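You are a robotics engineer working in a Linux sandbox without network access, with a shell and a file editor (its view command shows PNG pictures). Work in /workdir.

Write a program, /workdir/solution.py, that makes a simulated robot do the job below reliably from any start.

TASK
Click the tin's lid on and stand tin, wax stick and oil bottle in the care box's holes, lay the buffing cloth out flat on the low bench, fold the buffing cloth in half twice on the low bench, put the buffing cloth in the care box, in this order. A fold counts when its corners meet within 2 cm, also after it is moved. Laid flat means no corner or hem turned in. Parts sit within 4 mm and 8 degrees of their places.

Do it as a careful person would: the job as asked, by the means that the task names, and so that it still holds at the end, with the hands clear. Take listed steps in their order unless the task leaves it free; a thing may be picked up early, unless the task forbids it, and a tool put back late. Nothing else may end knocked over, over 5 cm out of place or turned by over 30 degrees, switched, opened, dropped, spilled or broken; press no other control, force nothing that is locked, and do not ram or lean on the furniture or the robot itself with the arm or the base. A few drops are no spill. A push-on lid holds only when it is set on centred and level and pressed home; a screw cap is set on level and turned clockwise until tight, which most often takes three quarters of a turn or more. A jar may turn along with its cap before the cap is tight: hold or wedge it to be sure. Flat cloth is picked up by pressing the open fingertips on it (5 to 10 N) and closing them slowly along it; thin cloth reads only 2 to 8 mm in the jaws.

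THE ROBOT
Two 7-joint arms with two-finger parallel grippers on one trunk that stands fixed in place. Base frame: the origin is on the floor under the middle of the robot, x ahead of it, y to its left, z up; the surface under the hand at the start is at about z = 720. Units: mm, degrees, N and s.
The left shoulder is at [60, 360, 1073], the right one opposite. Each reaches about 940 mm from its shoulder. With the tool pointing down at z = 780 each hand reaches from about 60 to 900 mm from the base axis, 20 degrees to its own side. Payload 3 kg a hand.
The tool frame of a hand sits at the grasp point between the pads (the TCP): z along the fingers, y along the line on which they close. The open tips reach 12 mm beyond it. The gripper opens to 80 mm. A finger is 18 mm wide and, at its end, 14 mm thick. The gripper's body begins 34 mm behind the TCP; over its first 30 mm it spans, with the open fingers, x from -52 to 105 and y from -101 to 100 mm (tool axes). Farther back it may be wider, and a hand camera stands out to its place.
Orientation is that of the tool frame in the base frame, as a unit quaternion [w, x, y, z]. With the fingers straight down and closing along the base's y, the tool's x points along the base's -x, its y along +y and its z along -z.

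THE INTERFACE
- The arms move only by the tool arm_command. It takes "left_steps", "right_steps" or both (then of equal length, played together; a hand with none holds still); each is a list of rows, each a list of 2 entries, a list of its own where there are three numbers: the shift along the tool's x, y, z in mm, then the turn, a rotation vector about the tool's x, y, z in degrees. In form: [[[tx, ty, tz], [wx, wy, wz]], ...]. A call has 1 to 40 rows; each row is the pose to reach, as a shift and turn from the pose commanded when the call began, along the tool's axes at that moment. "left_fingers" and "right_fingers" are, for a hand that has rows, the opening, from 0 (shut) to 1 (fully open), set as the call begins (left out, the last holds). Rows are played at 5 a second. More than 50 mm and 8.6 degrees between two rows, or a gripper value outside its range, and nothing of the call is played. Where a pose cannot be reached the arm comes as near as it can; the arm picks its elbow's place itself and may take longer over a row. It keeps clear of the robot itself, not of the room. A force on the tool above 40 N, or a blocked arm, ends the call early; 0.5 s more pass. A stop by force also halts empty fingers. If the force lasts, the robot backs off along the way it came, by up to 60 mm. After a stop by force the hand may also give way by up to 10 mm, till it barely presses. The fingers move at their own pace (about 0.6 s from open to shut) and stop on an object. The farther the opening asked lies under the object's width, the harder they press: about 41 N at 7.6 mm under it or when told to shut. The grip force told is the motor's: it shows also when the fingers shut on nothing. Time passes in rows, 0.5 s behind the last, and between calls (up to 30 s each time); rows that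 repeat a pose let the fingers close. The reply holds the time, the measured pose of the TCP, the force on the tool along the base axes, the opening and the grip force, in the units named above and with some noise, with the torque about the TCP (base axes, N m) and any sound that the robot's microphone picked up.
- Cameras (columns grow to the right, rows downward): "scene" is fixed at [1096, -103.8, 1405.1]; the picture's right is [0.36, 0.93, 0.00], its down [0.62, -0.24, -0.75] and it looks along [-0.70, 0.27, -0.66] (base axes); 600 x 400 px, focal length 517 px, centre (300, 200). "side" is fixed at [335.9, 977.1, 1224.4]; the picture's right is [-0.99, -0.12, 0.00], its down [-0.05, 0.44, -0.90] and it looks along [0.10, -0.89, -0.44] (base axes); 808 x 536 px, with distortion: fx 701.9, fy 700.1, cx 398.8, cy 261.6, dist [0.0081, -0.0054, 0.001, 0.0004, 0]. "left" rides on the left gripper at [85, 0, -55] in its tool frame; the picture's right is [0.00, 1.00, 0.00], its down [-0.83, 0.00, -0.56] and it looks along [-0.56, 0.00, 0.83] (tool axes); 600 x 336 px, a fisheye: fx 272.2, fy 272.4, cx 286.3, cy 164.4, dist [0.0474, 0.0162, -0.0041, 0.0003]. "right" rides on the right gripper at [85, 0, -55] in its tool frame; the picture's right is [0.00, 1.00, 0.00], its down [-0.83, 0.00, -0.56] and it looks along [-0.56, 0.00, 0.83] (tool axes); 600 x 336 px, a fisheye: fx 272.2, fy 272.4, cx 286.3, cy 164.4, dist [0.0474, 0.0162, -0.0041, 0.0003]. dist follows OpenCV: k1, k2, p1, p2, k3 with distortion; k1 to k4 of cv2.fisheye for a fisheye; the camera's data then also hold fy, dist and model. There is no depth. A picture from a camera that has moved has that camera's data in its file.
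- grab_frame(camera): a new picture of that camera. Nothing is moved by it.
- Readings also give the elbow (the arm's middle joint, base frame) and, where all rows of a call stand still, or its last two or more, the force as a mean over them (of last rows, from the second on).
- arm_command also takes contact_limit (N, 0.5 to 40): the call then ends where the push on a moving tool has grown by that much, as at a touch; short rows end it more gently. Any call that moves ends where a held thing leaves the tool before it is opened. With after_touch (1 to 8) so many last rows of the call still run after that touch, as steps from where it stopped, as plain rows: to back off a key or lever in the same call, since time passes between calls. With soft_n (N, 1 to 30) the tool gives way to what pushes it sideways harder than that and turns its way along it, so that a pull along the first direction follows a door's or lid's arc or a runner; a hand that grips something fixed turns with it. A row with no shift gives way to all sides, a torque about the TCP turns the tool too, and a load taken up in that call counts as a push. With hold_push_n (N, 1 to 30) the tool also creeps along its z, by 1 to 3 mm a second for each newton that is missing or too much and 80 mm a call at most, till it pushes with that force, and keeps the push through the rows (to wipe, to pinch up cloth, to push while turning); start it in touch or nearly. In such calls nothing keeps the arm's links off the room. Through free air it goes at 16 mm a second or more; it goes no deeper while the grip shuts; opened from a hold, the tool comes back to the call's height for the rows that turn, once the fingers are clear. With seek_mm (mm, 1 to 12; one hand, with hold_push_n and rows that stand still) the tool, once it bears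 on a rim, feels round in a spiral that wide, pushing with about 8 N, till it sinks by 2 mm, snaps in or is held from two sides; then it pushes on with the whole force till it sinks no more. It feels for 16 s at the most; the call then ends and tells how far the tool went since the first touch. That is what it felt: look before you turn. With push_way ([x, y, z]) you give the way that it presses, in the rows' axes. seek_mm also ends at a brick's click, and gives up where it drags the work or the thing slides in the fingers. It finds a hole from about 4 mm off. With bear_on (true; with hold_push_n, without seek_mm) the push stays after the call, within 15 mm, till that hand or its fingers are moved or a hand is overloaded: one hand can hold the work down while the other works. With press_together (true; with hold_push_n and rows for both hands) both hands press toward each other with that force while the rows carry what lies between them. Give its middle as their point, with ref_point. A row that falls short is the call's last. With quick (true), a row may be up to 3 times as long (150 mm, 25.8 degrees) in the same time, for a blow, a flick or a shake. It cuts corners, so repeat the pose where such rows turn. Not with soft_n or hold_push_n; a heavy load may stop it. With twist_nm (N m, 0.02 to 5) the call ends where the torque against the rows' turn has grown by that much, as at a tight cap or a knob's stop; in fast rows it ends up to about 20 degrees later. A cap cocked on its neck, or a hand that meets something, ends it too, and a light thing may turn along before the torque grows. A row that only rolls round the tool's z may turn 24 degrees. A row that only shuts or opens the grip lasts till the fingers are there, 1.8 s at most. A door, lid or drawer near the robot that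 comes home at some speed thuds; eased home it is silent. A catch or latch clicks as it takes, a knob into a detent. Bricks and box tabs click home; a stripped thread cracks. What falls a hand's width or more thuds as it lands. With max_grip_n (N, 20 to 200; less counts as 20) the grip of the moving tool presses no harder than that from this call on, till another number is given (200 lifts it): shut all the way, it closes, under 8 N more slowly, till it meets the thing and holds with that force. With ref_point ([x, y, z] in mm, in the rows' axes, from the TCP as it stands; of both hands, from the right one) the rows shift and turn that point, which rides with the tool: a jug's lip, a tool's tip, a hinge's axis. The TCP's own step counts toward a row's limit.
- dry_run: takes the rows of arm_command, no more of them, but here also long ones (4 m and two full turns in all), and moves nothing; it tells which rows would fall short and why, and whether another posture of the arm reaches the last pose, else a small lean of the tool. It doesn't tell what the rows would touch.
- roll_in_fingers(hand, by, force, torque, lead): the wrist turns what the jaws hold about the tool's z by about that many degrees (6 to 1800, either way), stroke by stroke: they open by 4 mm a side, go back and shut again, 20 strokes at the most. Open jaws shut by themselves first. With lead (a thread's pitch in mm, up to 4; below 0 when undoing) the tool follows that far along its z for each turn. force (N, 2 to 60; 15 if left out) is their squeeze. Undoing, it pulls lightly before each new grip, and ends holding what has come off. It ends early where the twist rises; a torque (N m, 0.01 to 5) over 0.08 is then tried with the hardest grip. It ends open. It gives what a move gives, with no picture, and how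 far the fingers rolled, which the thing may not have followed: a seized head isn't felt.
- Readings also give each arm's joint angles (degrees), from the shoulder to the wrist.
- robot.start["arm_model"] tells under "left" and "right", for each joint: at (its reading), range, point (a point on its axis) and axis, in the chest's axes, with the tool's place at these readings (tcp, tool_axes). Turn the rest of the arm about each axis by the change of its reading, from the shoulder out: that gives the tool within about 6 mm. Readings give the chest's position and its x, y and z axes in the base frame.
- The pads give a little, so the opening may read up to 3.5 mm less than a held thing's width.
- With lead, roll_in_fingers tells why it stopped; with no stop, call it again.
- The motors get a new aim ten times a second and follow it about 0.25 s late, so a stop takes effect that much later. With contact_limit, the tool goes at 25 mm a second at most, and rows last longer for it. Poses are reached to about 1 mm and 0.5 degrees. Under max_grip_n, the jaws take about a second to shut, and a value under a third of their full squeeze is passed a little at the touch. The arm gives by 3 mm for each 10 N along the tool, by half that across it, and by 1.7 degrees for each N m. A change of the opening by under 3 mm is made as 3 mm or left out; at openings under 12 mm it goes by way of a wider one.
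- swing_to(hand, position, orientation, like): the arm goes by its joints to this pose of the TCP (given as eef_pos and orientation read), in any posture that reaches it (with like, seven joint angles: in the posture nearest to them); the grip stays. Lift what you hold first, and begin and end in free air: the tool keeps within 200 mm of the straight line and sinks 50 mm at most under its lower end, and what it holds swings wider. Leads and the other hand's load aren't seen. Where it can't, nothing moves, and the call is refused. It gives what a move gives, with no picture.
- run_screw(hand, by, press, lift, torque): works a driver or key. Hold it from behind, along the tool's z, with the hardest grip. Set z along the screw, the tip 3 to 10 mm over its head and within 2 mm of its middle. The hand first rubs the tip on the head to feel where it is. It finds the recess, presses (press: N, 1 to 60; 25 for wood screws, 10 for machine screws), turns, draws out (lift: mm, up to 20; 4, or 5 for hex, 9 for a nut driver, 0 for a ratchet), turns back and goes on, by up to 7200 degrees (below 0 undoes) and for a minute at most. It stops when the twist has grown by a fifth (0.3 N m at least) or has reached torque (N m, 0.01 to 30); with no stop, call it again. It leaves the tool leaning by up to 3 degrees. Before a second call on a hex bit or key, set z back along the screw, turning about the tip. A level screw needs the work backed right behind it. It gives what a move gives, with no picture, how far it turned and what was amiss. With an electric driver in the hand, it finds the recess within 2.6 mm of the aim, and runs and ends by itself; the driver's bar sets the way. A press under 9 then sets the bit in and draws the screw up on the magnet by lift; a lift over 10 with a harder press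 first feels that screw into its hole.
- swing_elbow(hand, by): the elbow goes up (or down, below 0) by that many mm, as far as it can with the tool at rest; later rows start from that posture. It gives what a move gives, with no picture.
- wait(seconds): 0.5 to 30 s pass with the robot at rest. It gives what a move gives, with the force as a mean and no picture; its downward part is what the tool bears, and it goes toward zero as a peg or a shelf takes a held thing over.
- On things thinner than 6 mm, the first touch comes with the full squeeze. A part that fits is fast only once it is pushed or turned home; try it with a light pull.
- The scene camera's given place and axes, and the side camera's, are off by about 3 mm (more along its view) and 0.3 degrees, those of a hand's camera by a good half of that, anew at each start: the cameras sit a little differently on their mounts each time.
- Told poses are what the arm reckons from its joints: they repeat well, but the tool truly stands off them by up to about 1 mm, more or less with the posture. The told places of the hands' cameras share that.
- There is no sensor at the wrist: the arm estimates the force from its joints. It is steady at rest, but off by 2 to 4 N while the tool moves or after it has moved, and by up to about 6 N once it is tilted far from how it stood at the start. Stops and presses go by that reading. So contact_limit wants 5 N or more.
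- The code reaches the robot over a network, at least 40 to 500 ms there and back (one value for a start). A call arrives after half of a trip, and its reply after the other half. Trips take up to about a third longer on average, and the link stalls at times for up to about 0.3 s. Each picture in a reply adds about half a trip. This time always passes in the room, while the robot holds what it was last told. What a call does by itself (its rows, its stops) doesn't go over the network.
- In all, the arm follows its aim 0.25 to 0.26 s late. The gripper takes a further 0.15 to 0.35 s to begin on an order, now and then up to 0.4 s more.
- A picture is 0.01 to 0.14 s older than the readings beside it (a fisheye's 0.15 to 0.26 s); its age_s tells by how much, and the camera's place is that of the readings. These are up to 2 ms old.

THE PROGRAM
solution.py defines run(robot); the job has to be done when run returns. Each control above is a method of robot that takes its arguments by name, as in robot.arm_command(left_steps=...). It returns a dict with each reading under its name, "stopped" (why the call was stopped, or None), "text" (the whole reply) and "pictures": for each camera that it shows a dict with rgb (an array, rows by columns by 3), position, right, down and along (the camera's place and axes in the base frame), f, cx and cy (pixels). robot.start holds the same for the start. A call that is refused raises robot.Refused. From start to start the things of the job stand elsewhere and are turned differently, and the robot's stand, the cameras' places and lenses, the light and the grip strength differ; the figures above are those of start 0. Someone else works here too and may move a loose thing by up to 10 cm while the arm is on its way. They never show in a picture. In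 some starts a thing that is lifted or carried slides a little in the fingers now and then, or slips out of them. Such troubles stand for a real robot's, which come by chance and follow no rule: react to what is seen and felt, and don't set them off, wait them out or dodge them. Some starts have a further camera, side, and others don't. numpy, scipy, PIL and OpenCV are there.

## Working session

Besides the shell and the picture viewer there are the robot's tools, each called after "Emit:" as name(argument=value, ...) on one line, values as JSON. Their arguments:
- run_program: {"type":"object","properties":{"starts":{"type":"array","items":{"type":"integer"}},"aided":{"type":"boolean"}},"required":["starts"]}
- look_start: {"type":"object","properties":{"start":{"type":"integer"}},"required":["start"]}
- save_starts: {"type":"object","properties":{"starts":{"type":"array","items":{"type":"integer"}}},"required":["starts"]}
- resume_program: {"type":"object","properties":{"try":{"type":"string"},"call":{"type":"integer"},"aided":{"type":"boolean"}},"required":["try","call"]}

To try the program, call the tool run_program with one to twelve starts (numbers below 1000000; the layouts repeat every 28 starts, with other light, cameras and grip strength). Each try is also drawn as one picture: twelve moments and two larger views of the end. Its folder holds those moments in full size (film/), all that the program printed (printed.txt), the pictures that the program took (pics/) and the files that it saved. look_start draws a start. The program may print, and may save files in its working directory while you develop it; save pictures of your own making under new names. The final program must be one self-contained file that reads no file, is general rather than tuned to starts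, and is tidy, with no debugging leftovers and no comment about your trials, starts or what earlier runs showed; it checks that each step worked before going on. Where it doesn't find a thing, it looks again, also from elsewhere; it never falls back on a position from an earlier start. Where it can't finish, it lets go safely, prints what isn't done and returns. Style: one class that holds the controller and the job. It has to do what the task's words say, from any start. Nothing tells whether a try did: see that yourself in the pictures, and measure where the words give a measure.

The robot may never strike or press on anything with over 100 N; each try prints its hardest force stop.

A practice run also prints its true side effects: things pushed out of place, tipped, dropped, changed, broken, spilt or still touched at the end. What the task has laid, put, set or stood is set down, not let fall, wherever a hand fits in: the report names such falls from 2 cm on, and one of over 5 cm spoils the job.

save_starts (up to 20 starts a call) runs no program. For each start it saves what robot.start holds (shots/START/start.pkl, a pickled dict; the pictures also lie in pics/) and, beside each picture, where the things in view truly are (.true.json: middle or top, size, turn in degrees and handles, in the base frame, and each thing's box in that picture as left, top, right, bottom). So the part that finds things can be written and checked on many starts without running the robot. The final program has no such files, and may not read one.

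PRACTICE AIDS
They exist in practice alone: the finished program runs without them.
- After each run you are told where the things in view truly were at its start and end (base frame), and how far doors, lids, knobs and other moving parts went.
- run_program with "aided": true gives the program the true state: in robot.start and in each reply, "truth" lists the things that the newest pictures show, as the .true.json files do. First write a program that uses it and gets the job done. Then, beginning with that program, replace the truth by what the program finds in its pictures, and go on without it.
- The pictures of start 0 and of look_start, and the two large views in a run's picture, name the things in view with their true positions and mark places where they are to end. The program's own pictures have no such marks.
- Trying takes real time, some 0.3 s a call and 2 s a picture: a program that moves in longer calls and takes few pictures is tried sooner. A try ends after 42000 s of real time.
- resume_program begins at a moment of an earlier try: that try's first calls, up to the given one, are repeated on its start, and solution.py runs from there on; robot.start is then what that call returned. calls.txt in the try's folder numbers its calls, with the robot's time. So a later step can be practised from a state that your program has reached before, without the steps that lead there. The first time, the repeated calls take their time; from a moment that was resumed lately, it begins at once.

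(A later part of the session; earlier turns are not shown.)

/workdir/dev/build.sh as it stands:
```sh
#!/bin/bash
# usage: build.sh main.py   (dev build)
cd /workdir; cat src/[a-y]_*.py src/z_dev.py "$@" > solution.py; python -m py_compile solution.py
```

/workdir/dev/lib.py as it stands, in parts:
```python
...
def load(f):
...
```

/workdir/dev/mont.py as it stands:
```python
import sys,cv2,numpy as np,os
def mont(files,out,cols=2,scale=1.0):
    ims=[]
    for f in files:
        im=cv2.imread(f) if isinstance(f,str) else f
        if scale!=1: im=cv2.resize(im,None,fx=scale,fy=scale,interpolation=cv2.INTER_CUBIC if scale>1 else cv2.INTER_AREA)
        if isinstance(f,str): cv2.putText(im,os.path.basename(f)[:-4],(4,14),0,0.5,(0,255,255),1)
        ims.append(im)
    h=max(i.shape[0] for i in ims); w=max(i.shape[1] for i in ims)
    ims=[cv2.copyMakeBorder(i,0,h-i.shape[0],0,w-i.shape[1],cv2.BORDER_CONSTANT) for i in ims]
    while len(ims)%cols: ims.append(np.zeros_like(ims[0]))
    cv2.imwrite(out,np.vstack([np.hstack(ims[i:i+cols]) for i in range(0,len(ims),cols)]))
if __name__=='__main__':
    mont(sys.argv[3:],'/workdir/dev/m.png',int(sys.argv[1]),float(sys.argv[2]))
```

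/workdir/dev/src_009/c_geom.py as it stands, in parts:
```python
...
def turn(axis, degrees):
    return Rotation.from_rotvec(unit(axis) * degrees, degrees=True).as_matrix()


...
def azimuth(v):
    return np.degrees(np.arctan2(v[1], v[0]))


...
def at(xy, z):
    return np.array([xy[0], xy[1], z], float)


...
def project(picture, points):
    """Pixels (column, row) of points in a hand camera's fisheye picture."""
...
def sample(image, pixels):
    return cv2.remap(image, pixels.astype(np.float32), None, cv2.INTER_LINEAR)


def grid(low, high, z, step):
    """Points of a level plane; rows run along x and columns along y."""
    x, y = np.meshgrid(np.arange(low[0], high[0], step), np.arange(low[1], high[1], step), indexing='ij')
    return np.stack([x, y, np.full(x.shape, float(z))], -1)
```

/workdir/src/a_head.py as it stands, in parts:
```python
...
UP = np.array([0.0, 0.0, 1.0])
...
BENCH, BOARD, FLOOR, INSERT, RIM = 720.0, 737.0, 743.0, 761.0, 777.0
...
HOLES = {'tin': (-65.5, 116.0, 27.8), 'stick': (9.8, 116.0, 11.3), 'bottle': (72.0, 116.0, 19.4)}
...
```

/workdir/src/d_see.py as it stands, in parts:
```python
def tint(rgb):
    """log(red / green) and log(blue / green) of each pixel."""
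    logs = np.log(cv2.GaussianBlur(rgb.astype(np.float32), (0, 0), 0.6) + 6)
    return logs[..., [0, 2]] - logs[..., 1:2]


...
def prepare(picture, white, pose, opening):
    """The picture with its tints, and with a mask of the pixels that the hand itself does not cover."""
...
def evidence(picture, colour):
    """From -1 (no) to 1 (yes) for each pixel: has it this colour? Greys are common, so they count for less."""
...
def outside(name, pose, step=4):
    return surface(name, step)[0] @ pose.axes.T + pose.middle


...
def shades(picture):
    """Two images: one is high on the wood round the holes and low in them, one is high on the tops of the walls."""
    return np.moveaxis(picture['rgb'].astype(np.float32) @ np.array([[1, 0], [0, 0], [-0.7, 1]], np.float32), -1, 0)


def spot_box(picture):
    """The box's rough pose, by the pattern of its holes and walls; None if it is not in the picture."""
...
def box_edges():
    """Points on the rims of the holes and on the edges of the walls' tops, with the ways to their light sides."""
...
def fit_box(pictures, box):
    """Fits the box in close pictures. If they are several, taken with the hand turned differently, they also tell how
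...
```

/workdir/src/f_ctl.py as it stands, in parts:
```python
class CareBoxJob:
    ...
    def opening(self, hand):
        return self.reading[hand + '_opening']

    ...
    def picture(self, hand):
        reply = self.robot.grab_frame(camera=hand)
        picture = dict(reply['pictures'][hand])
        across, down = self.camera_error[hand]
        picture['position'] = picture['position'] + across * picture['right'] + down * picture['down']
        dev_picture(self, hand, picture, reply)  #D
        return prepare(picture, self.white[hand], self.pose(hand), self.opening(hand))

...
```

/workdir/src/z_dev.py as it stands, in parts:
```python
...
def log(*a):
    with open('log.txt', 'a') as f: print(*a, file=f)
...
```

```bash
cd /workdir; cat src/d_see.py
```

```text
def tint(rgb):
    """log(red / green) and log(blue / green) of each pixel."""
    logs = np.log(cv2.GaussianBlur(rgb.astype(np.float32), (0, 0), 0.6) + 6)
    return logs[..., [0, 2]] - logs[..., 1:2]


def bench_tint(picture):
    """The tint of the bench's wood in this camera: the commonest warm one among the light pixels on the bench."""
    pixels = project(picture, grid((350, -300), (900, 700), BENCH, 8))
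    tints, light = sample(tint(picture['rgb']), pixels), sample(picture['rgb'], pixels).mean(2)
    seen = (light > 0) & (pixels[..., 1] < 220)
    tints = tints[seen & (light >= np.median(light[seen]))]
    warm = tints[tints[:, 0] - tints[:, 1] >= np.median(tints[:, 0] - tints[:, 1])]
    return np.median(warm, 0)


def prepare(picture, white, pose, opening):
    """The picture with its tints, and with a mask of the pixels that the hand itself does not cover."""
    clear = np.zeros(picture['rgb'].shape[:2], np.float32)
    clear[2:-25, 2:-2] = 1
    for side in (-1, 1):
        finger = [(x, side * (opening / 2 + y), z) for x in (-10, 10)
                  for y, z in ((0, 12), (13, 12), (0, -8), (28, -22), (28, -34), (12, -34))]
        hull = cv2.convexHull(project(picture, np.array(finger) @ pose[1].T + pose[0]).round().astype(np.int32))
        cv2.fillConvexPoly(clear, hull, 0)
        cv2.polylines(clear, [hull], True, 0, 13)
    return dict(picture, clear=clear, tint=tint(picture['rgb']) - white)


def evidence(picture, colour):
    """From -1 (no) to 1 (yes) for each pixel: has it this colour? Greys are common, so they count for less."""
    if colour not in picture:
        u, v = picture['tint'][..., 0], picture['tint'][..., 1]
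        if colour in ('grey', 'mirror'):
            doubt = np.clip(-0.5 * (u + 0.025), -0.012, 0.012) if colour == 'grey' else 0
            margin = np.minimum(0.24 - np.hypot(u + 0.07, v - 0.07), doubt)
        else:
            hue, tolerance, least = COLOURS[colour]
            saturation = np.hypot(u, v)
            off = np.abs(wrap(np.degrees(np.arctan2(v, u)) - hue))
            margin = np.minimum(saturation - least, np.radians(tolerance - off) * saturation)
        picture[colour] = (np.clip(margin / 0.04, -1, 1) * picture['clear']).astype(np.float32)
    return picture[colour]


@lru_cache(maxsize=None)
def surface(name, step):
    """Points on a thing, about its middle, with their normals (as long as their areas) and colours."""
    points, normals, colours = [], [], []
    r0, z0 = 0, 0
    for r1, z1, colour in PROFILES[name]:
        rings = int(np.ceil(np.hypot(r1 - r0, z1 - z0) / step))
        for t in (np.arange(rings) + 0.5) / rings:
            r, z = r0 + t * (r1 - r0), z0 + t * (z1 - z0)
            count = 4 * int(np.ceil(r * 1.8 / step))
            for k in np.arange(count) + 0.5:
                if name == 'stick':
                    side, along = divmod(4 * k / count, 1)
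                    out = heading(90 * side)
                    point, girth = r * (out + (2 * along - 1) * heading(90 * side + 90)), 8 * r
                else:
                    out = heading(360 * k / count)
                    point, girth = r * out, 2 * np.pi * r
                points.append(point + (z - height(name) / 2) * UP)
                normals.append(((z1 - z0) * out + (r0 - r1) * UP) * girth / count / rings)
                colours.append(colour)
        r0, z0 = r1, z1
    return np.array(points, np.float32), np.array(normals, np.float32), np.array(colours)


def height(name):
    return PROFILES[name][-1][1]


def radius(name):
    return PROFILES[name][0][0]


def outside(name, pose, step=4):
    return surface(name, step)[0] @ pose.axes.T + pose.middle


def tilt(pose):
    return np.degrees(np.arccos(np.clip(pose.axes[2, 2], -1, 1)))


def terrain(box, points):
    """Height of the bench, the board or the box under these points."""
    x, y = np.moveaxis((points - box.middle) @ box.axes, -1, 0)[:2]
    z = np.where((abs(x) < 135) & (abs(y - 50) < 220), BOARD, BENCH)
    z = np.where((abs(x) < 120) & (abs(y) < 157.5), RIM, z)
    z = np.where((abs(x) < 112) & (abs(y + 37) < 112.5), FLOOR, z)
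    z = np.where((abs(x) < 112) & (abs(y - 116) < 33.5), INSERT, z)
    for hole_x, hole_y, half in HOLES.values():
        z = np.where(np.hypot(x - hole_x, y - hole_y) < half + 5, FLOOR, z)
    return z


def squat(name):
    return height(name) < 2 * radius(name)


def matcher(name, pictures, step, others=None, box=None, above=0):
    """A function that rates many poses of a thing at once: their scores, and those of a perfect match.
    What other things cover, or what is not above a height, does not count. With a box given, a pose must rest."""
    points, normals, colours = surface(name, step)
    kinds, kind = np.unique(colours, return_inverse=True)
    stacks = []
    for picture in pictures:
        most = np.ones_like(picture['clear'])
        for other, pose in (others or {}).items():
            hull = cv2.convexHull(project(picture, outside(other, pose)).round().astype(np.int32))
            cv2.fillConvexPoly(most, hull, -0.2)
            cv2.polylines(most, [hull], True, -0.2, 3)
        stacks.append(np.vstack([cv2.GaussianBlur(np.minimum(evidence(picture, k), most), (0, 0), 0.3 + 0.3 * step)
                                 for k in kinds]))

    def rate(middles, axes):
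        axes = axes.astype(np.float32).transpose(0, 2, 1)
        where, facing = points @ axes + middles[:, None].astype(np.float32), normals @ axes
        facing *= where[..., 2:] > above
        score, best = 0, 0
        for picture, stack in zip(pictures, stacks):
            rows, columns = picture['clear'].shape
            sight = picture['position'].astype(np.float32) - where
            distance = np.linalg.norm(picture['position'] - middles, axis=1, keepdims=True)
            area = np.maximum(np.einsum('ijk,ijk->ij', facing, sight), 0) * picture['f'] ** 2 / distance ** 3
            pixels = np.clip(project(picture, where), 0, (columns - 1, rows - 1)).astype(np.float32)
            best += (area * sample(picture['clear'], pixels)).sum(1)
            pixels[..., 1] += rows * kind
            score += (area * sample(stack, pixels)).sum(1)
        if box:
            gaps = np.sort(where[:, ::3, 2] - terrain(box, where[:, ::3]), axis=1)
            score -= 0.02 * best * (np.clip(gaps[:, 0] - 5, 0, 20) + np.clip(-gaps[:, gaps.shape[1] // 12] - 4, 0, 20))
        return score, best
    return rate


def climb(rate, middle, axes, spread, rounds=14, count=50):
    """The best pose nearby; spread gives the mm along and the degrees about x, y and z that are searched."""
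    random = np.random.default_rng(0)
    mean, covariance = np.zeros(6), np.eye(6)
    for _ in range(rounds):
        tries = random.multivariate_normal(mean, covariance, count)
        steps = tries * spread
        turns = Rotation.from_rotvec(steps[:, 3:], degrees=True).as_matrix()
        good = tries[np.argsort(-rate(middle + steps[:, :3], turns @ axes)[0])[:count // 5]]
        covariance = 0.4 * covariance + 0.6 * (good - mean).T @ (good - mean) / len(good)
        mean = good.mean(0)
    mean = mean * spread
    middle, axes = middle + mean[:3], Rotation.from_rotvec(mean[3:], degrees=True).as_matrix() @ axes
    score, best = (value[0] for value in rate(middle[None], axes[None]))
    return SimpleNamespace(middle=middle, axes=axes, score=score, match=score / max(best, 100))


def search(name, pictures, box, others):
    """Finds a thing, standing, leaning or lying, in pictures taken from two places or more."""
    plane = grid(box.middle - (230, 230, 0), box.middle + (400, 650, 0), BOARD + 15, 3)
    peaks = []
    for colour in TELLTALES[name]:
        for picture in pictures[:2]:
            heat = np.maximum(sample(evidence(picture, colour), project(picture, plane)), 0)
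            heat = cv2.GaussianBlur(heat, (0, 0), 3)
            spots = np.argwhere((heat == cv2.dilate(heat, np.ones((13, 13)))) & (heat > 0.15))
            peaks += [plane[i, j] for i, j in sorted(spots, key=lambda s: -heat[s[0], s[1]])[:10]]
    random = np.random.default_rng(0)
    rough, rate = matcher(name, pictures, 8, others, box), matcher(name, pictures, 4, others, box)
    found = []
    for lean in (0, 30, 90, 180) if squat(name) else (0, 90):
        guesses = []
        for peak in peaks:
            axes = Rotation.from_euler('ZY', [(a, lean) for a in random.uniform(0, 360, 150)], degrees=True).as_matrix()
            middles = peak + random.normal(0, 0.12 * height(name) + 6, (150, 3))
            middles[:, 2] = terrain(box, middles) + (radius(name) if lean == 90 else height(name) / 2)
            score = rough(middles, axes)[0]
            guesses.append((score.max(), middles[score.argmax()], axes[score.argmax()]))
        for _, middle, axes in sorted(guesses, key=lambda guess: -guess[0])[:3]:
            pose = climb(rate, middle, axes, (6, 6, 4, 12, 12, 20) if lean % 180 else (6, 6, 4, 0, 0, 20))
            if lean == 0 or (tilt(pose) > 15 if squat(name) else 50 < tilt(pose) < 130):
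                found.append((pose.score * (1.15 if lean == 0 else 1), pose))
    return max(found, key=lambda entry: entry[0], default=(0, None))[1]


def shades(picture):
    """Two images: one is high on the wood round the holes and low in them, one is high on the tops of the walls."""
    return np.moveaxis(picture['rgb'].astype(np.float32) @ np.array([[1, 0], [0, 0], [-0.7, 1]], np.float32), -1, 0)


def spot_box(picture):
    """The box's rough pose, by the pattern of its holes and walls; None if it is not in the picture."""
    plane = grid((100, -600), (1000, 600), 0, 2.5)
    views = [sample(image, project(picture, plane + z * UP)) for image, z in zip(shades(picture), (INSERT, RIM))]
    patch = grid((-135, -100), (135, 100), 0, 2.5)
    best = 0.4, None
    for yaw in range(-42, 43, 3):
        axes = turn(UP, yaw)
        x, y, _ = np.moveaxis(patch @ axes, -1, 0)
        wood = (abs(x) < 112) & (abs(y) < 33.5)
        light = (abs(x) < 120) & (y < 41.5) & ~wood
        for hole_x, _, half in HOLES.values():
            wood &= np.hypot(x - hole_x, y) > half
        likeness = sum(cv2.matchTemplate(view, pattern.astype(np.float32), cv2.TM_CCOEFF_NORMED)
                       for view, pattern in zip(views, (wood, light))) / 2
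        i, j = np.unravel_index(likeness.argmax(), likeness.shape)
        if likeness[i, j] > best[0]:
            middle = plane[i, j] + (135, 100, 0) - HOLES['tin'][1] * axes[:, 1]
            best = likeness[i, j], SimpleNamespace(middle=middle, axes=axes)
    log('    spot %.2f' % best[0])  #D
    return best[1]


def box_edges():
    """Points on the rims of the holes and on the edges of the walls' tops, with the ways to their light sides."""
    rims, walls = [], []
    for name, (x, y, half) in HOLES.items():
        for angle in np.arange(0, 360, 7.5) + 3.75:
            normal = heading(90 * round(angle / 90) if name == 'stick' else angle)
            rims.append(((x, y, INSERT) + half * heading(angle) / (heading(angle) @ normal), normal))
    for sign in (-1, 1):
        for edge in (-1, 1):
            walls += [((x, 116 + 37.3 * sign + 4 * edge, RIM), (0, -edge, 0)) for x in range(-105, 106, 7)]
            walls += [((116 * sign + 4 * edge, y, RIM), (-edge, 0, 0)) for y in (*range(88, 145, 3), *range(0, 70, 6))]
    return [np.array(edges, float).swapaxes(0, 1) for edges in (rims, walls)]


def fit_box(pictures, box):
    """Fits the box in close pictures. If they are several, taken with the hand turned differently, they also tell how
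    far the camera sits off its told place. Gives the box's pose, that error and the contrast at the walls."""
    edges = box_edges()

    def contrasts(v, images, width):
        error, totals = np.append(v[3:], (0, 0)), np.zeros((2, 2))
        for picture, pair in zip(pictures, images):
            for total, image, (points, normals) in zip(totals, pair, edges):
                sides = np.stack([points + width * normals, points - width * normals]) @ turn(UP, v[2]).T + at(v, 0)
                pixels = project(picture, sides - error[0] * picture['right'] - error[1] * picture['down'])
                (light, dark), seen = sample(image, pixels), sample(picture['clear'], pixels).min(0)
                total += seen @ np.tanh((light - dark) / 50), seen.sum()
        return totals[:, 0] / np.maximum(totals[:, 1], 60)

    v = np.array([*box.middle[:2], azimuth(box.axes[:, 0]), 0, 0][:5 if len(pictures) > 1 else 3])
    for width in (4, 2, 1.5):
        images = [[cv2.GaussianBlur(image, (0, 0), 0.6 * width) for image in shades(picture)] for picture in pictures]
        simplex = v + np.vstack([0 * v, np.eye(len(v)) * width / 2])
        v = minimize(lambda w: -contrasts(w, images, width) @ (1, 0.3), v, method='Nelder-Mead',
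                     options={'initial_simplex': simplex, 'xatol': 0.03}).x
    return SimpleNamespace(middle=at(v, 0), axes=turn(UP, v[2])), v[3:], contrasts(v, images, 4)[1]
```

```bash
cd /workdir; sed -n 53,100p runs/011_start86/log.txt | cut -c1-200; ls runs/011_start86/*close_tin* runs/011_start84/*stow*; python - <<'E'
import sys,glob,pickle; sys.path.insert(0,'dev')
from mont import mont
fs=sorted(glob.glob('runs/011_start86/*close_tin*'))+sorted(glob.glob('runs/011_start85/*close_tin*'))[:1]+sorted(glob.glob('runs/011_start84/*stow*'))[:5]
mont([pickle.load(open(f,'rb'))['pic']['rgb'][:,:,::-1].copy() for f in fs],'dev/m.png',3,1)
E
```

```text
  #52 l t=83.1 rt=236 n=2  at [628. 170. 950.] err [-0.7 -0.   0.1] 0.3 F [ 0. -0. -0.] op 79.9 J [63, 23, -47, 116, 22, 49, 4]  
  #53 l t=85.0 rt=239 n=1 swing at [ 572.  189. 1000.] err [-0.3 -0.3 -0.3] 0.2 F [-0.  0. -1.] op 79.9 J [33, 3, -14, 126, 1, 51, -12]  
   chose 3 gap 5.1 side 135
  #55 l t=87.4 rt=244 n=8  at [487. 239. 812.] err [-0.7  0.9  0.4] 0.2 F [-0. -1.  1.] op 79.9 J [28, 15, -11, 148, 9, 18, -36]  
  #56 picture left pick t[716, 172, 737]/0 l[488, 238, 743]/0 s[545, 238, 768]/0 b[600, 238, 783]/0
    confirm lid [487.7 238.4 743. ] tilt 0 az -0 match 0.94 err [-0.3  0.4  0. ] true tilt 0
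  #57 l t=88.9 rt=248 n=3  at [488. 240. 785.] err [-0.1  1.1  0.6] 0.2 F [ 1. -0.  2.] op 72.9 J [26, 20, -8, 146, 12, 15, -38]  
  #58 l t=89.9 rt=250 n=2  at [487. 238. 784.] err [-0.9 -0.4 -0.5] 0.2 F [-0. -1.  2.] op 72.9 J [26, 20, -8, 146, 12, 14, -38]  
  #59 l t=91.8 rt=253 n=4 contac at [487. 238. 753.] err [-0.5 -0.6  0.6] 0.3 F [ 1. -1. -0.] op 72.9 J [24, 26, -6, 144, 14, 11, -39]  
  #60 l t=93.4 rt=258 n=3  at [487. 238. 753.] err [0.  0.1 0. ] 0.0 F [ 1. -1. -0.] op 53.8 J [24, 26, -6, 144, 14, 11, -39]  
   chose 2 gap 8.0 side 120
  #62 l t=97.2 rt=268 n=15  at [716. 171. 829.] err [-0.  -0.4 -0.9] 0.2 F [1. 0. 1.] op 53.5 J [23, 42, -8, 95, 7, 44, -48]  
  #63 picture left close_tin t[716, 172, 737]/0 l[716, 171, 816]/0 s[545, 238, 768]/0 b[600, 238, 783]/0
    confirm open tin [715.7 171.4 737. ] tilt 0 az -147 match 0.41 err [-0.3 -0.6  0. ] true tilt 0
  #64 l t=98.9 rt=274 n=4  at [715. 170. 777.] err [-0.4 -1.1 -0.9] 0.2 F [-0. -1. -1.] op 53.5 J [22, 47, -7, 94, 8, 40, -48]  
  #65 l t=99.9 rt=277 n=2  at [716. 172. 778.] err [0.2 0.4 0.2] 0.2 F [0. 0. 0.] op 53.5 J [22, 47, -7, 94, 8, 40, -48]  
  #66 l t=101.9 rt=282 n=8 contac at [716. 172. 766.] err [ 0.4  0.3 10.6] 0.4 F [-0. -1.  1.] op 53.5 J [22, 49, -6, 93, 8, 39, -48] stopped in row 7 (left hand): the force on the tool changed by as 
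   lid touch [0.4 0.3 4.6]
  #67 l t=119.1 rt=337 n=3 hold_p,seek_m at [716. 171. 766.] err [ 0.  -0.6 -0.6] 0.6 F [-0.  0.  9.] op 53.5 J [21, 48, -6, 93, 7, 38, -48]  {'the left tool went since the first touch': [-0.6, -0.3, 
   lid seek [ 0.4 -0.3  4. ]
   lid pressed [ 0.4 -0.3  4. ] 
  #68 l t=120.9 rt=342 n=6  at [714. 172. 827.] err [-1.9  0.8 -4.5] 0.3 F [-0. -0.  0.] op 53.5 J [21, 41, -6, 96, 5, 43, -47]  
  #69 picture left close_tin t[714, 173, 737]/0 l[714, 172, 815]/0 s[545, 238, 768]/0 b[600, 238, 783]/0
    confirm open tin [713.4 172.9 737. ] tilt 0 az -155 match 0.40 err [-0.6 -0.1  0. ] true tilt 0
  #70 l t=122.7 rt=348 n=4  at [712. 175. 778.] err [-0.5 -0.2 -0.1] 0.4 F [2. 0. 1.] op 53.5 J [20, 46, -5, 95, 6, 39, -48]  
  #71 l t=123.7 rt=352 n=2  at [713. 175. 778.] err [0.4 0.  0.2] 0.3 F [-0. -1.  1.] op 53.5 J [21, 46, -5, 95, 6, 39, -47]  
  #72 l t=125.2 rt=359 n=8 contac at [713. 175. 772.] err [ 0.4 -0.1 15.9] 0.3 F [0. 1. 2.] op 53.5 J [20, 47, -5, 95, 6, 38, -47] stopped in row 5 (left hand): the force on the tool changed by as muc
   lid touch [ 0.4 -0.1  9.9]
  #73 l t=129.8 rt=376 n=3 hold_p,seek_m at [713. 173. 766.] err [ 0.  -2.  -5.8] 0.5 F [-2.  0.  2.] op 53.5 J [20, 48, -5, 94, 6, 38, -48] stopped in row 3 (left hand): it sank and bears again, or i
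   lid seek [ 0.4 -2.1  4.1]
   lid pressed [ 0.4 -2.1  4.1] 
  #74 l t=131.6 rt=383 n=6  at [713. 173. 831.] err [-0.1  0.3 -0.6] 0.2 F [ 0. -0.  2.] op 53.5 J [20, 40, -5, 96, 5, 44, -47]  
  #75 picture left close_tin t[712, 173, 737]/0 l[713, 173, 819]/0 s[545, 238, 768]/0 b[600, 238, 783]/0
    confirm open tin [712.1 172.9 737. ] tilt 0 az -156 match 0.46 err [ 0.1 -0.1  0. ] true tilt 0
  #76 l t=133.4 rt=392 n=4  at [713. 171. 777.] err [-0.1 -0.1 -0.4] 0.2 F [2. 0. 1.] op 53.2 J [20, 47, -4, 94, 5, 39, -47]  
  #77 l t=134.4 rt=395 n=2  at [713. 171. 777.] err [-0.1 -0.1 -0.2] 0.3 F [1. 0. 0.] op 53.2 J [20, 47, -4, 94, 5, 39, -46]  
  #78 l t=135.9 rt=401 n=8 contac at [714. 170. 773.] err [ 0.1 -0.2 17.6] 0.3 F [ 1. -0.  1.] op 53.2 J [20, 47, -4, 94, 5, 39, -46] stopped in row 4 (left hand): the force on the tool changed by as 
   lid touch [ 0.1 -0.2 11.6]
  #79 l t=153.1 rt=483 n=3 hold_p,seek_m at [713. 170. 768.] err [-0.6 -0.9 -5.2] 1.1 F [ 3. -0.  8.] op 53.1 J [19, 48, -3, 94, 4, 38, -47]  {'the left tool went since the first touch': [-0.9, -0.5, 
   lid seek [-0.5 -1.1  6.4]
   lid pressed [-0.5 -1.1  6.4] 
ERROR the lid did not click
  #80 l t=155.1 rt=492 n=3  at [713. 170. 768.] err [-0.1  0.   0. ] 0.0 F [2. 0. 9.] op 53.1 J [19, 48, -3, 94, 4, 38, -47]  
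  #80 r t=155.1 rt=492 n=3  at [ 500. -361. 1100.] err [-0.8 -1.9 -0.1] 0.6 F [-0.  2. -1.] op 79.9 J [0, -20, 0, 136, 0, 64, 0]  
  #81 l t=156.5 rt=496 n=3  at [712. 170. 895.] err [-1.4  0.2 -4.8] 0.4 F [-1. -1. -0.] op 53.2 J [19, 34, -3, 97, 3, 49, -46]  
  #82 r t=157.3 rt=498 n=1  at [ 500. -360. 1100.] err [0.5 0.8 0.1] 0.0 F [-0.  2. -1.] op 79.9 J [0, -20, 0, 135, 0, 64, 0]  
  #83 l t=160.7 rt=515 n=14  at [ 568.  100. 1108.] err [ 0.1 -0.9 -0.4] 0.2 F [ 0. -0.  1.] op 53.1 J [27, 25, -6, 77, 15, 110, 22]  
  #84 picture left overlook t[711, 170, 737]/0 l[560, 100, 1095]/35 s[545, 238, 768]/0 b[600, 238, 783]/0
runs/011_start84/p086_stow.pkl
runs/011_start84/p115_stow.pkl
runs/011_start84/p144_stow.pkl
runs/011_start84/p174_stow.pkl
runs/011_start84/p181_stow.pkl
runs/011_start84/p221_stow.pkl
runs/011_start84/p228_stow.pkl
runs/011_start84/p238_stow.pkl
runs/011_start84/p245_stow.pkl
runs/011_start86/p063_close_tin.pkl
runs/011_start86/p069_close_tin.pkl
runs/011_start86/p075_close_tin.pkl
```

View /workdir/dev/m.png

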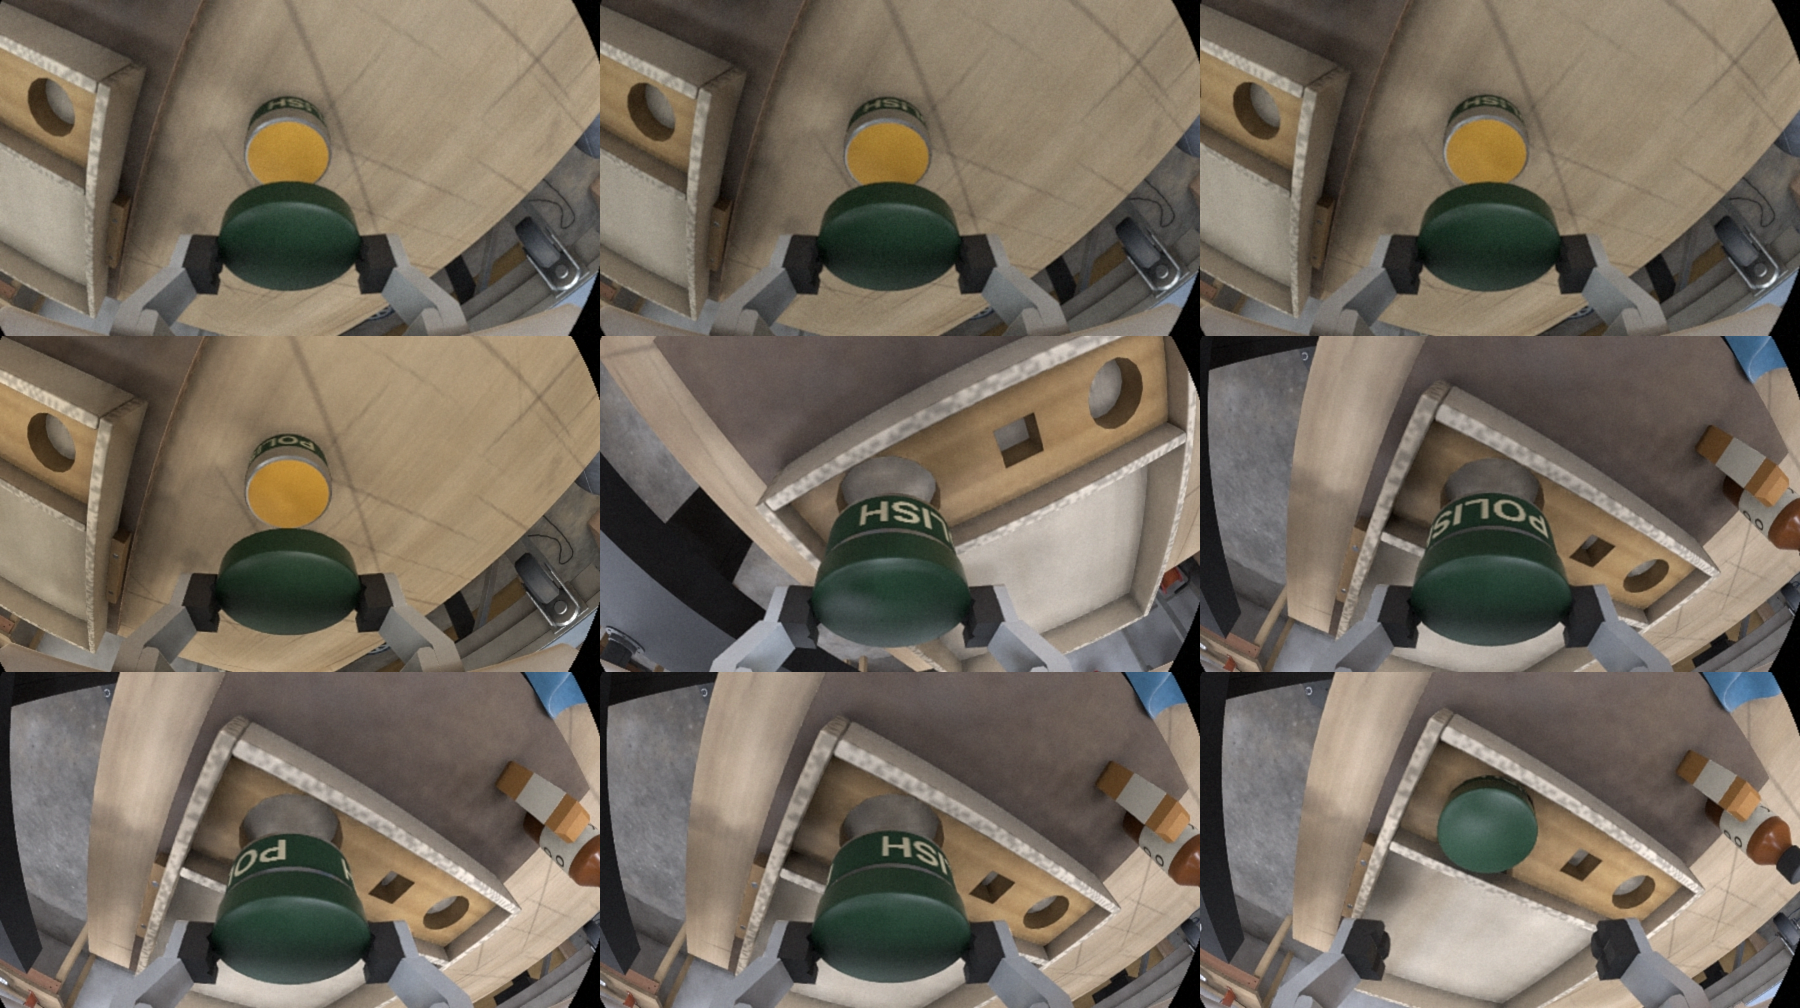

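```bash
cd /workdir; python - <<'E'
import re
s=open('src/d_see.py').read()
old=s[s.index("def prepare("):s.index("def evidence(")]
new='''def prepare(picture, white, pose, opening, load=None):
    """The picture with its tints, and with a mask of the pixels that the hand and its load do not cover."""
    clear = np.zeros(picture['rgb'].shape[:2], np.float32)
    clear[2:-25, 2:-2] = 1
    covers = [[(x, side * (opening / 2 + y), z) for x in (-10, 10)
               for y, z in ((0, 12), (13, 12), (0, -8), (28, -22), (28, -34), (12, -34))] for side in (-1, 1)]
    for points in covers + ([outside(load.name, load)] if load else []):
        hull = cv2.convexHull(project(picture, np.array(points) @ pose[1].T + pose[0]).round().astype(np.int32))
        cv2.fillConvexPoly(clear, hull, 0)
        cv2.polylines(clear, [hull], True, 0, 13)
    return dict(picture, clear=clear, tint=tint(picture['rgb']) - white)


'''
open('src/d_see.py','w').write(s.replace(old,new))
s=open('src/f_ctl.py').read()
s=s.replace("return prepare(picture, self.white[hand], self.pose(hand), self.opening(hand))","load = self.load if self.load and self.load.hand == hand else None\n        return prepare(picture, self.white[hand], self.pose(hand), self.opening(hand), load)")
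open('src/f_ctl.py','w').write(s)
E
dev/build.sh dev/c3.py; cat > dev/t_load.py <<'E'
import sys,glob,pickle,os; sys.path.insert(0,'/workdir'); os.chdir('/workdir/dev/tmp')
import numpy as np, solution as S
from types import SimpleNamespace as NS
from scipy.spatial.transform import Rotation
def pose(d):
    w,x,y,z=d['last']['left_orientation']; return np.array(d['last']['left_eef_pos']),Rotation.from_quat([x,y,z,w]).as_matrix()
out=[]
for f in sorted(glob.glob('/workdir/runs/0[01][19]_start*/*_stow.pkl')):
    d=pickle.load(open(f,'rb'))
    if not d.get('load'): continue
    t=[t for t in d['truth'] if t['name']=='care box' and 'centre' in t]
    if not t: continue
    t=t[0]; box=NS(middle=S.at(t['centre'],0),axes=S.turn(S.UP,t['yaw']+90 if 'yaw' in t else t['turn']+90)); r=[]
    for load in (None,NS(**d['load'])):
        p=S.prepare(d['pic'],d['white'],pose(d),d['last']['left_opening'],load)
        b,_,c=S.fit_box([p],box); r+=[c,np.linalg.norm(b.middle+116*b.axes[:,1]-box.middle-116*box.axes[:,1])]
    out.append((*r,d['load']['name'],f[14:]))
for r in sorted(out)[:14]: print('%.2f %.1f -> %.2f %.1f %s %s'%r)
print(len(out),'masked min',sorted(round(r[2],2) for r in out)[:8],'max shift',sorted(round(r[3],1) for r in out)[-6:])
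E
python - <<'E'
import pickle
d=pickle.load(open('/workdir/runs/011_start84/p086_stow.pkl','rb')); print([t for t in d['truth'] if t['name']=='care box'])
E
python dev/t_load.py
```

```text
[{'name': 'care box', 'top': [500.0, -119.0, 743.0], 'size': [219.0, 222.0], 'yaw': -90.0}, {'name': 'care box', 'centre': [500.0, -80.0, 757.0], 'size': [315.0, 240.0, 40.0], 'yaw': -90.0, 'tilt': 0, 'foot_top_z': [737.0, 777.0]}]
0.16 3.8 -> 0.20 4.2 tin 009_start61/p037_stow.pkl
0.18 4.2 -> 0.27 4.7 tin 011_start84/p086_stow.pkl
0.28 10.9 -> 0.35 11.0 tin 011_start84/p144_stow.pkl
0.35 10.8 -> 0.27 9.6 tin 011_start84/p115_stow.pkl
0.39 1.6 -> 0.55 1.6 bottle 011_start84/p238_stow.pkl
0.43 2.4 -> 0.64 2.7 bottle 011_start92/p099_stow.pkl
0.44 1.7 -> 0.49 1.9 tin 011_start92/p039_stow.pkl
0.46 2.3 -> 0.60 2.2 bottle 009_start61/p074_stow.pkl
0.48 1.9 -> 0.59 2.0 bottle 011_start90/p097_stow.pkl
0.49 3.2 -> 0.58 3.2 bottle 009_start63/p119_stow.pkl
0.50 0.5 -> 0.62 0.6 tin 009_start59/p055_stow.pkl
0.50 1.3 -> 0.64 1.3 bottle 009_start76/p149_stow.pkl
0.50 2.1 -> 0.59 1.9 bottle 009_start79/p151_stow.pkl
0.51 2.2 -> 0.61 2.1 bottle 011_start91/p107_stow.pkl
70 masked min [np.float64(0.2), np.float64(0.27), np.float64(0.27), np.float64(0.33), np.float64(0.35), np.float64(0.49), np.float64(0.55), np.float64(0.58)] max shift [np.float64(3.5), np.float64(4.2), np.float64(4.7), np.float64(9.6), np.float64(10.5), np.float64(11.0)]
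```

```bash
cd /workdir; grep -H "^box \[" runs/0{09,11,14}_start*/log.txt | awk '{print $NF, $1}' | sort -n | head -12 | cut -c1-40; grep -h -B12 "contrast 0.38" runs/011_start86/log.txt | grep spot; grep -h "spot " runs/0{09,11,14}_start*/log.txt | awk '{print $2}' | sort -n | paste -s
```

```text
0.01 runs/011_start95/log.txt:box
0.02 runs/011_start89/log.txt:box
0.38 runs/011_start86/log.txt:box
0.39 runs/009_start61/log.txt:box
0.40 runs/009_start79/log.txt:box
0.45 runs/009_start56/log.txt:box
0.45 runs/009_start66/log.txt:box
0.47 runs/009_start65/log.txt:box
0.48 runs/009_start58/log.txt:box
0.48 runs/009_start60/log.txt:box
0.48 runs/009_start63/log.txt:box
0.49 runs/009_start75/log.txt:box
    spot 0.47
0.40	0.40	0.40	0.40	0.41	0.41	0.43	0.44	0.45	0.45	0.45	0.46	0.46	0.47	0.47	0.47	0.48	0.49	0.54	0.54	0.54	0.55	0.55	0.56	0.57	0.57	0.58	0.59	0.59	0.60	0.60	0.61	0.61	0.61	0.62	0.62	0.62	0.62	0.62	0.63	0.65	0.65	0.65	0.65	0.66	0.66	0.66	0.66	0.66	0.67	0.67	0.67
```

```bash
cd /workdir; grep -H -E "^box \[|  spot " runs/0{11,14}_start*/log.txt | sed 's/runs.//; s/.log.txt//' | paste -s | sed 's/\t[0-9a-z_]*:box/ box/g; s/\t/\n/g' | cut -c1-110
```

```text
011_start84:    spot 0.67 box [501.7 -80.    0. ] 0.4 camera [-2.  -2.1] contrast 0.66
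011_start84:    spot 0.66 box [501.9 -80.1   0. ] 0.4 camera [-0.1  0.1] contrast 0.66
011_start84:    spot 0.40
011_start84:    spot 0.55 box [501.4 -80.4   0. ] 0.4 camera [-0.1  0.5] contrast 0.72
011_start84:    spot 0.40
011_start84:    spot 0.54 box [501.4 -80.4   0. ] 0.4 camera [-0.1  0.1] contrast 0.70
011_start84:    spot 0.40
011_start84:    spot 0.54 box [501.  -80.4   0. ] 0.2 camera [0.  0.1] contrast 0.71
011_start84:    spot 0.58 box [502.  -80.2   0. ] 0.5 camera [ 0.1 -1.1] contrast 0.65
011_start84:    spot 0.47 box [501.4 -79.9   0. ] 0.4 camera [0.4 0.3] contrast 0.56
011_start85:    spot 0.62 box [497.5 -79.6   0. ] -0.5 camera [-0.1  0.3] contrast 0.79
011_start85:    spot 0.46 box [497.5 -79.5   0. ] -0.5 camera [-0.2  0.2] contrast 0.74
011_start86:    spot 0.66 box [499.3  20.5   0. ] -0.1 camera [-0.5  1.3] contrast 0.82
011_start86:    spot 0.47 box [440.5  21.    0. ] -0.4 camera [-0.1  0.5] contrast 0.38
011_start86:    spot 0.65 box [499.4  20.5   0. ] -0.1 camera [0.  0.1] contrast 0.82
011_start87:    spot 0.61 box [499.7 -28.3   0. ] -0.1 camera [1.7 0.3] contrast 0.81
011_start87:    spot 0.62 box [499.7 -28.1   0. ] -0.1 camera [0.1 0.1] contrast 0.81
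011_start87:    spot 0.60 box [499.8 -28.4   0. ] -0.0 camera [-0.1 -0.1] contrast 0.82
011_start87:    spot 0.60 box [499.7 -28.3   0. ] 0.0 camera [0. 0.] contrast 0.82
011_start87:    spot 0.48 box [499.8 -28.4   0. ] -0.0 camera [0.1 0.1] contrast 0.76
011_start88:    spot 0.65 box [450.  -80.8   0. ] -0.0 camera [2.8 0.4] contrast 0.85
011_start88:    spot 0.49 box [450.  -80.8   0. ] -0.0 camera [-0.   0.2] contrast 0.79
011_start89:    spot 0.55 box [ 448.5 -180.2    0. ] -0.1 camera [-0.3  1.9] contrast 0.74
011_start89:    spot 0.41 box [791.5 260.4   0. ] 48.9 camera [11.5 -6.7] contrast 0.02
011_start89:    spot 0.40
011_start89:    spot 0.45 box [ 449.2 -179.8    0. ] -0.1 camera [ 0.3 -0.1] contrast 0.70
011_start90:    spot 0.66 box [ 500.7 -129.6    0. ] -0.2 camera [-0.5  0.1] contrast 0.79
011_start90:    spot 0.45 box [ 500.8 -129.4    0. ] -0.2 camera [0.1 0.3] contrast 0.74
011_start91:    spot 0.62 box [ 499.6 -129.     0. ] -0.0 camera [0.5 1. ] contrast 0.77
011_start91:    spot 0.45 box [ 499.7 -129.     0. ] -0.1 camera [-0.1  0.2] contrast 0.73
011_start92:    spot 0.62 box [449.9 -29.5   0. ] -0.3 camera [ 0.7 -0.4] contrast 0.76
011_start92:    spot 0.59 box [449.1 -29.4   0. ] -0.2 camera [-0.2 -0. ] contrast 0.74
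011_start92:    spot 0.47 box [449.6 -29.4   0. ] -0.2 camera [0.1 0.2] contrast 0.71
011_start93:    spot 0.65 box [450.   18.8   0. ] -0.0 camera [ 0.2 -0.3] contrast 0.79
011_start93:    spot 0.46 box [450.  19.   0.] -0.0 camera [-0.1  0.1] contrast 0.74
011_start94:    spot 0.56 box [ 450.8 -179.2    0. ] 0.1 camera [-0.2  0.1] contrast 0.80
011_start94:    spot 0.41 box [ 450.8 -179.2    0. ] 0.1 camera [0.1 0.1] contrast 0.74
011_start95:    spot 0.63 box [ 450.7 -128.2    0. ] -0.0 camera [0.5 1.7] contrast 0.81
011_start95:    spot 0.44 box [758.1 270.7   0. ] 43.1 camera [-3.3  1. ] contrast 0.01
011_start95:    spot 0.43 box [ 451.1 -128.     0. ] 0.0 camera [0.1 0.2] contrast 0.75
014_start112:    spot 0.67 box [499.8 -78.3   0. ] -0.1 camera [1.4 2.8] contrast 0.74
014_start113:    spot 0.66 box [500.4 -79.9   0. ] -0.1 camera [ 2.3 -1.1] contrast 0.81
014_start117:    spot 0.54 box [ 450.5 -180.8    0. ] 0.1 camera [ 1.4 -1.8] contrast 0.76
014_start118:    spot 0.61 box [ 501.8 -129.4    0. ] 0.1 camera [0.6 1.8] contrast 0.78
014_start120:    spot 0.57 box [449.5 -30.1   0. ] -0.0 camera [1.3 0.8] contrast 0.80
014_start121:    spot 0.67 box [449.8  19.8   0. ] -0.2 camera [ 0.9 -0.2] contrast 0.79
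014_start122:    spot 0.57 box [ 451.1 -180.     0. ] -0.0 camera [0.4 0.1] contrast 0.79
014_start123:    spot 0.62 box [ 449.7 -129.9    0. ] -0.3 camera [-0.6  1.9] contrast 0.73
014_start125:    spot 0.61 box [ 450.7 -130.1    0. ] -0.1 camera [ 1.4 -0.4] contrast 0.83
014_start126:    spot 0.65 box [448.9 -80.5   0. ] -0.1 camera [ 0.4 -1.1] contrast 0.82
014_start129:    spot 0.66 box [ 500.7 -180.1    0. ] -0.2 camera [0.8 0.3] contrast 0.76
014_start133:    spot 0.59 box [ 498.4 -128.5    0. ] -0.1 camera [0.7 1.7] contrast 0.77
```

```bash
cd /workdir; python - <<'E'
s=open('src/d_see.py').read()
old=s[s.index("def spot_box("):s.index("def box_edges(")]
new='''def spot_box(picture):
    """The box's rough pose, by the pattern of its holes and walls; None if it is not in the picture."""
    plane = grid((50, -700), (1050, 600), 0, 4)
    views = [sample(image, project(picture, plane + z * UP)) for image, z in zip(shades(picture), (INSERT, RIM))]
    patch = grid((-180, -200), (180, 200), 0, 4)
    best = 0.3, None
    for yaw in range(-42, 43, 3):
        axes = turn(UP, yaw)
        x, y, _ = np.moveaxis(patch @ axes, -1, 0)
        insert = (abs(x) < 112) & (abs(y - 116) < 33.5)
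        holes = np.any([np.hypot(x - hole_x, y - hole_y) < half for hole_x, hole_y, half in HOLES.values()], 0)
        patterns = insert & ~holes, (abs(x) < 120) & (abs(y) < 157.5) & ~insert
        masks = (abs(x) < 135) & (abs(y - 116) < 100), (abs(x) < 135) & (abs(y - 15) < 185)
        likeness = np.nan_to_num(sum(
            cv2.matchTemplate(view, pattern.astype(np.float32), cv2.TM_CCOEFF_NORMED, mask=mask.astype(np.float32))
            for view, pattern, mask in zip(views, patterns, masks)) / 2, posinf=0)
        likeness[likeness > 1] = 0
        i, j = np.unravel_index(likeness.argmax(), likeness.shape)
        if likeness[i, j] > best[0]:
            best = likeness[i, j], SimpleNamespace(middle=plane[i, j] + (180, 200, 0), axes=axes)
    log('    spot %.2f' % best[0])  #D
    return best[1]


'''
open('dev/spot_old.txt','w').write(old)
open('src/d_see.py','w').write(s.replace(old,new))
E
dev/build.sh dev/c3.py; cat > dev/t_spot.py <<'E'
import sys,glob,pickle,os,re,time; sys.path.insert(0,'/workdir'); os.chdir('/workdir/dev/tmp')
import numpy as np, solution as S
last=[]
S.log=lambda *a:last.append(a[0])
out=[];t0=time.time()
for d in sorted(glob.glob('/workdir/runs/0[01][194]_start*')):
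    if not os.path.exists(d+'/log.txt'): continue
    L=open(d+'/log.txt').read().split('\n')
    for a,b in zip(L,L[1:]+['']):
        m=re.match(r'\s+#(\d+) picture left overlook',a)
        if m and 'spot' in b:
            p=pickle.load(open(f'{d}/p{int(m.group(1)):03d}_overlook.pkl','rb'))
            t=[t for t in p['truth'] if t['name']=='care box' and 'centre' in t]
            box=S.spot_box(p['pic'])
            e=np.linalg.norm(box.middle[:2]-t[0]['centre'][:2]) if box and t else np.nan
            out.append((float(last[-1].split()[1]),b.split()[1],e,(S.azimuth(box.axes[:,0])-t[0]['yaw']-90) if box and t else np.nan,d[14:],m.group(1)))
print(time.time()-t0,len(out))
for r in sorted(out)[:16]: print('%.2f old %s err %.0f yaw %.0f %s %s'%r)
print([round(r[2]) for r in sorted(out)[16:]])
E
python dev/t_spot.py
```

```text
28.10546898841858 52
0.32 old 0.40 err 62 yaw 0 011_start84 120
0.32 old 0.40 err 74 yaw 0 011_start84 149
0.34 old 0.40 err 58 yaw 0 011_start84 91
0.36 old 0.40 err 536 yaw 0 011_start89 89
0.36 old 0.41 err 540 yaw -3 011_start89 81
0.37 old 0.44 err 2 yaw 0 011_start95 103
0.38 old 0.46 err 2 yaw 0 011_start85 103
0.39 old 0.45 err 3 yaw 0 011_start91 116
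0.39 old 0.46 err 8 yaw 0 011_start93 102
0.39 old 0.48 err 3 yaw 0 011_start87 259
0.40 old 0.41 err 4 yaw 0 011_start94 83
0.40 old 0.47 err 2 yaw 0 011_start84 247
0.40 old 0.47 err 2 yaw 0 011_start92 108
0.40 old 0.49 err 0 yaw 0 011_start88 148
0.41 old 0.45 err 3 yaw 0 011_start90 106
0.42 old 0.43 err 2 yaw 0 011_start95 111
[0, 58, 4, 4, 4, 2, 2, 3, 3, 2, 3, 2, 2, 3, 4, 2, 2, 6, 3, 2, 7, 4, 3, 3, 2, 2, 4, 2, 0, 0, 4, 4, 3, 2, 0, 2]
```

```bash
cd /workdir; python - <<'E'
import sys,glob,pickle,os; sys.path[:0]=['dev','.']
from mont import mont
import numpy as np, solution as S
ims=[]
for f in ('011_start95/p103','011_start89/p081','011_start84/p120'):
    p=pickle.load(open(f'runs/{f}_overlook.pkl','rb'))['pic']
    plane=S.grid((250,-500),(850,400),0,1.5)
    ims.append(p['rgb'][:,:,::-1].copy())
    for image,z in zip(S.shades(p),(761,777)):
        v=S.sample(image,S.project(p,plane+z*S.UP))[:336]; ims.append(np.repeat(np.clip(v*(1.5 if z<770 else 1),0,255).astype(np.uint8)[...,None],3,2))
mont(ims,'dev/m.png',3,1)
E
```

```text
(no output)
```

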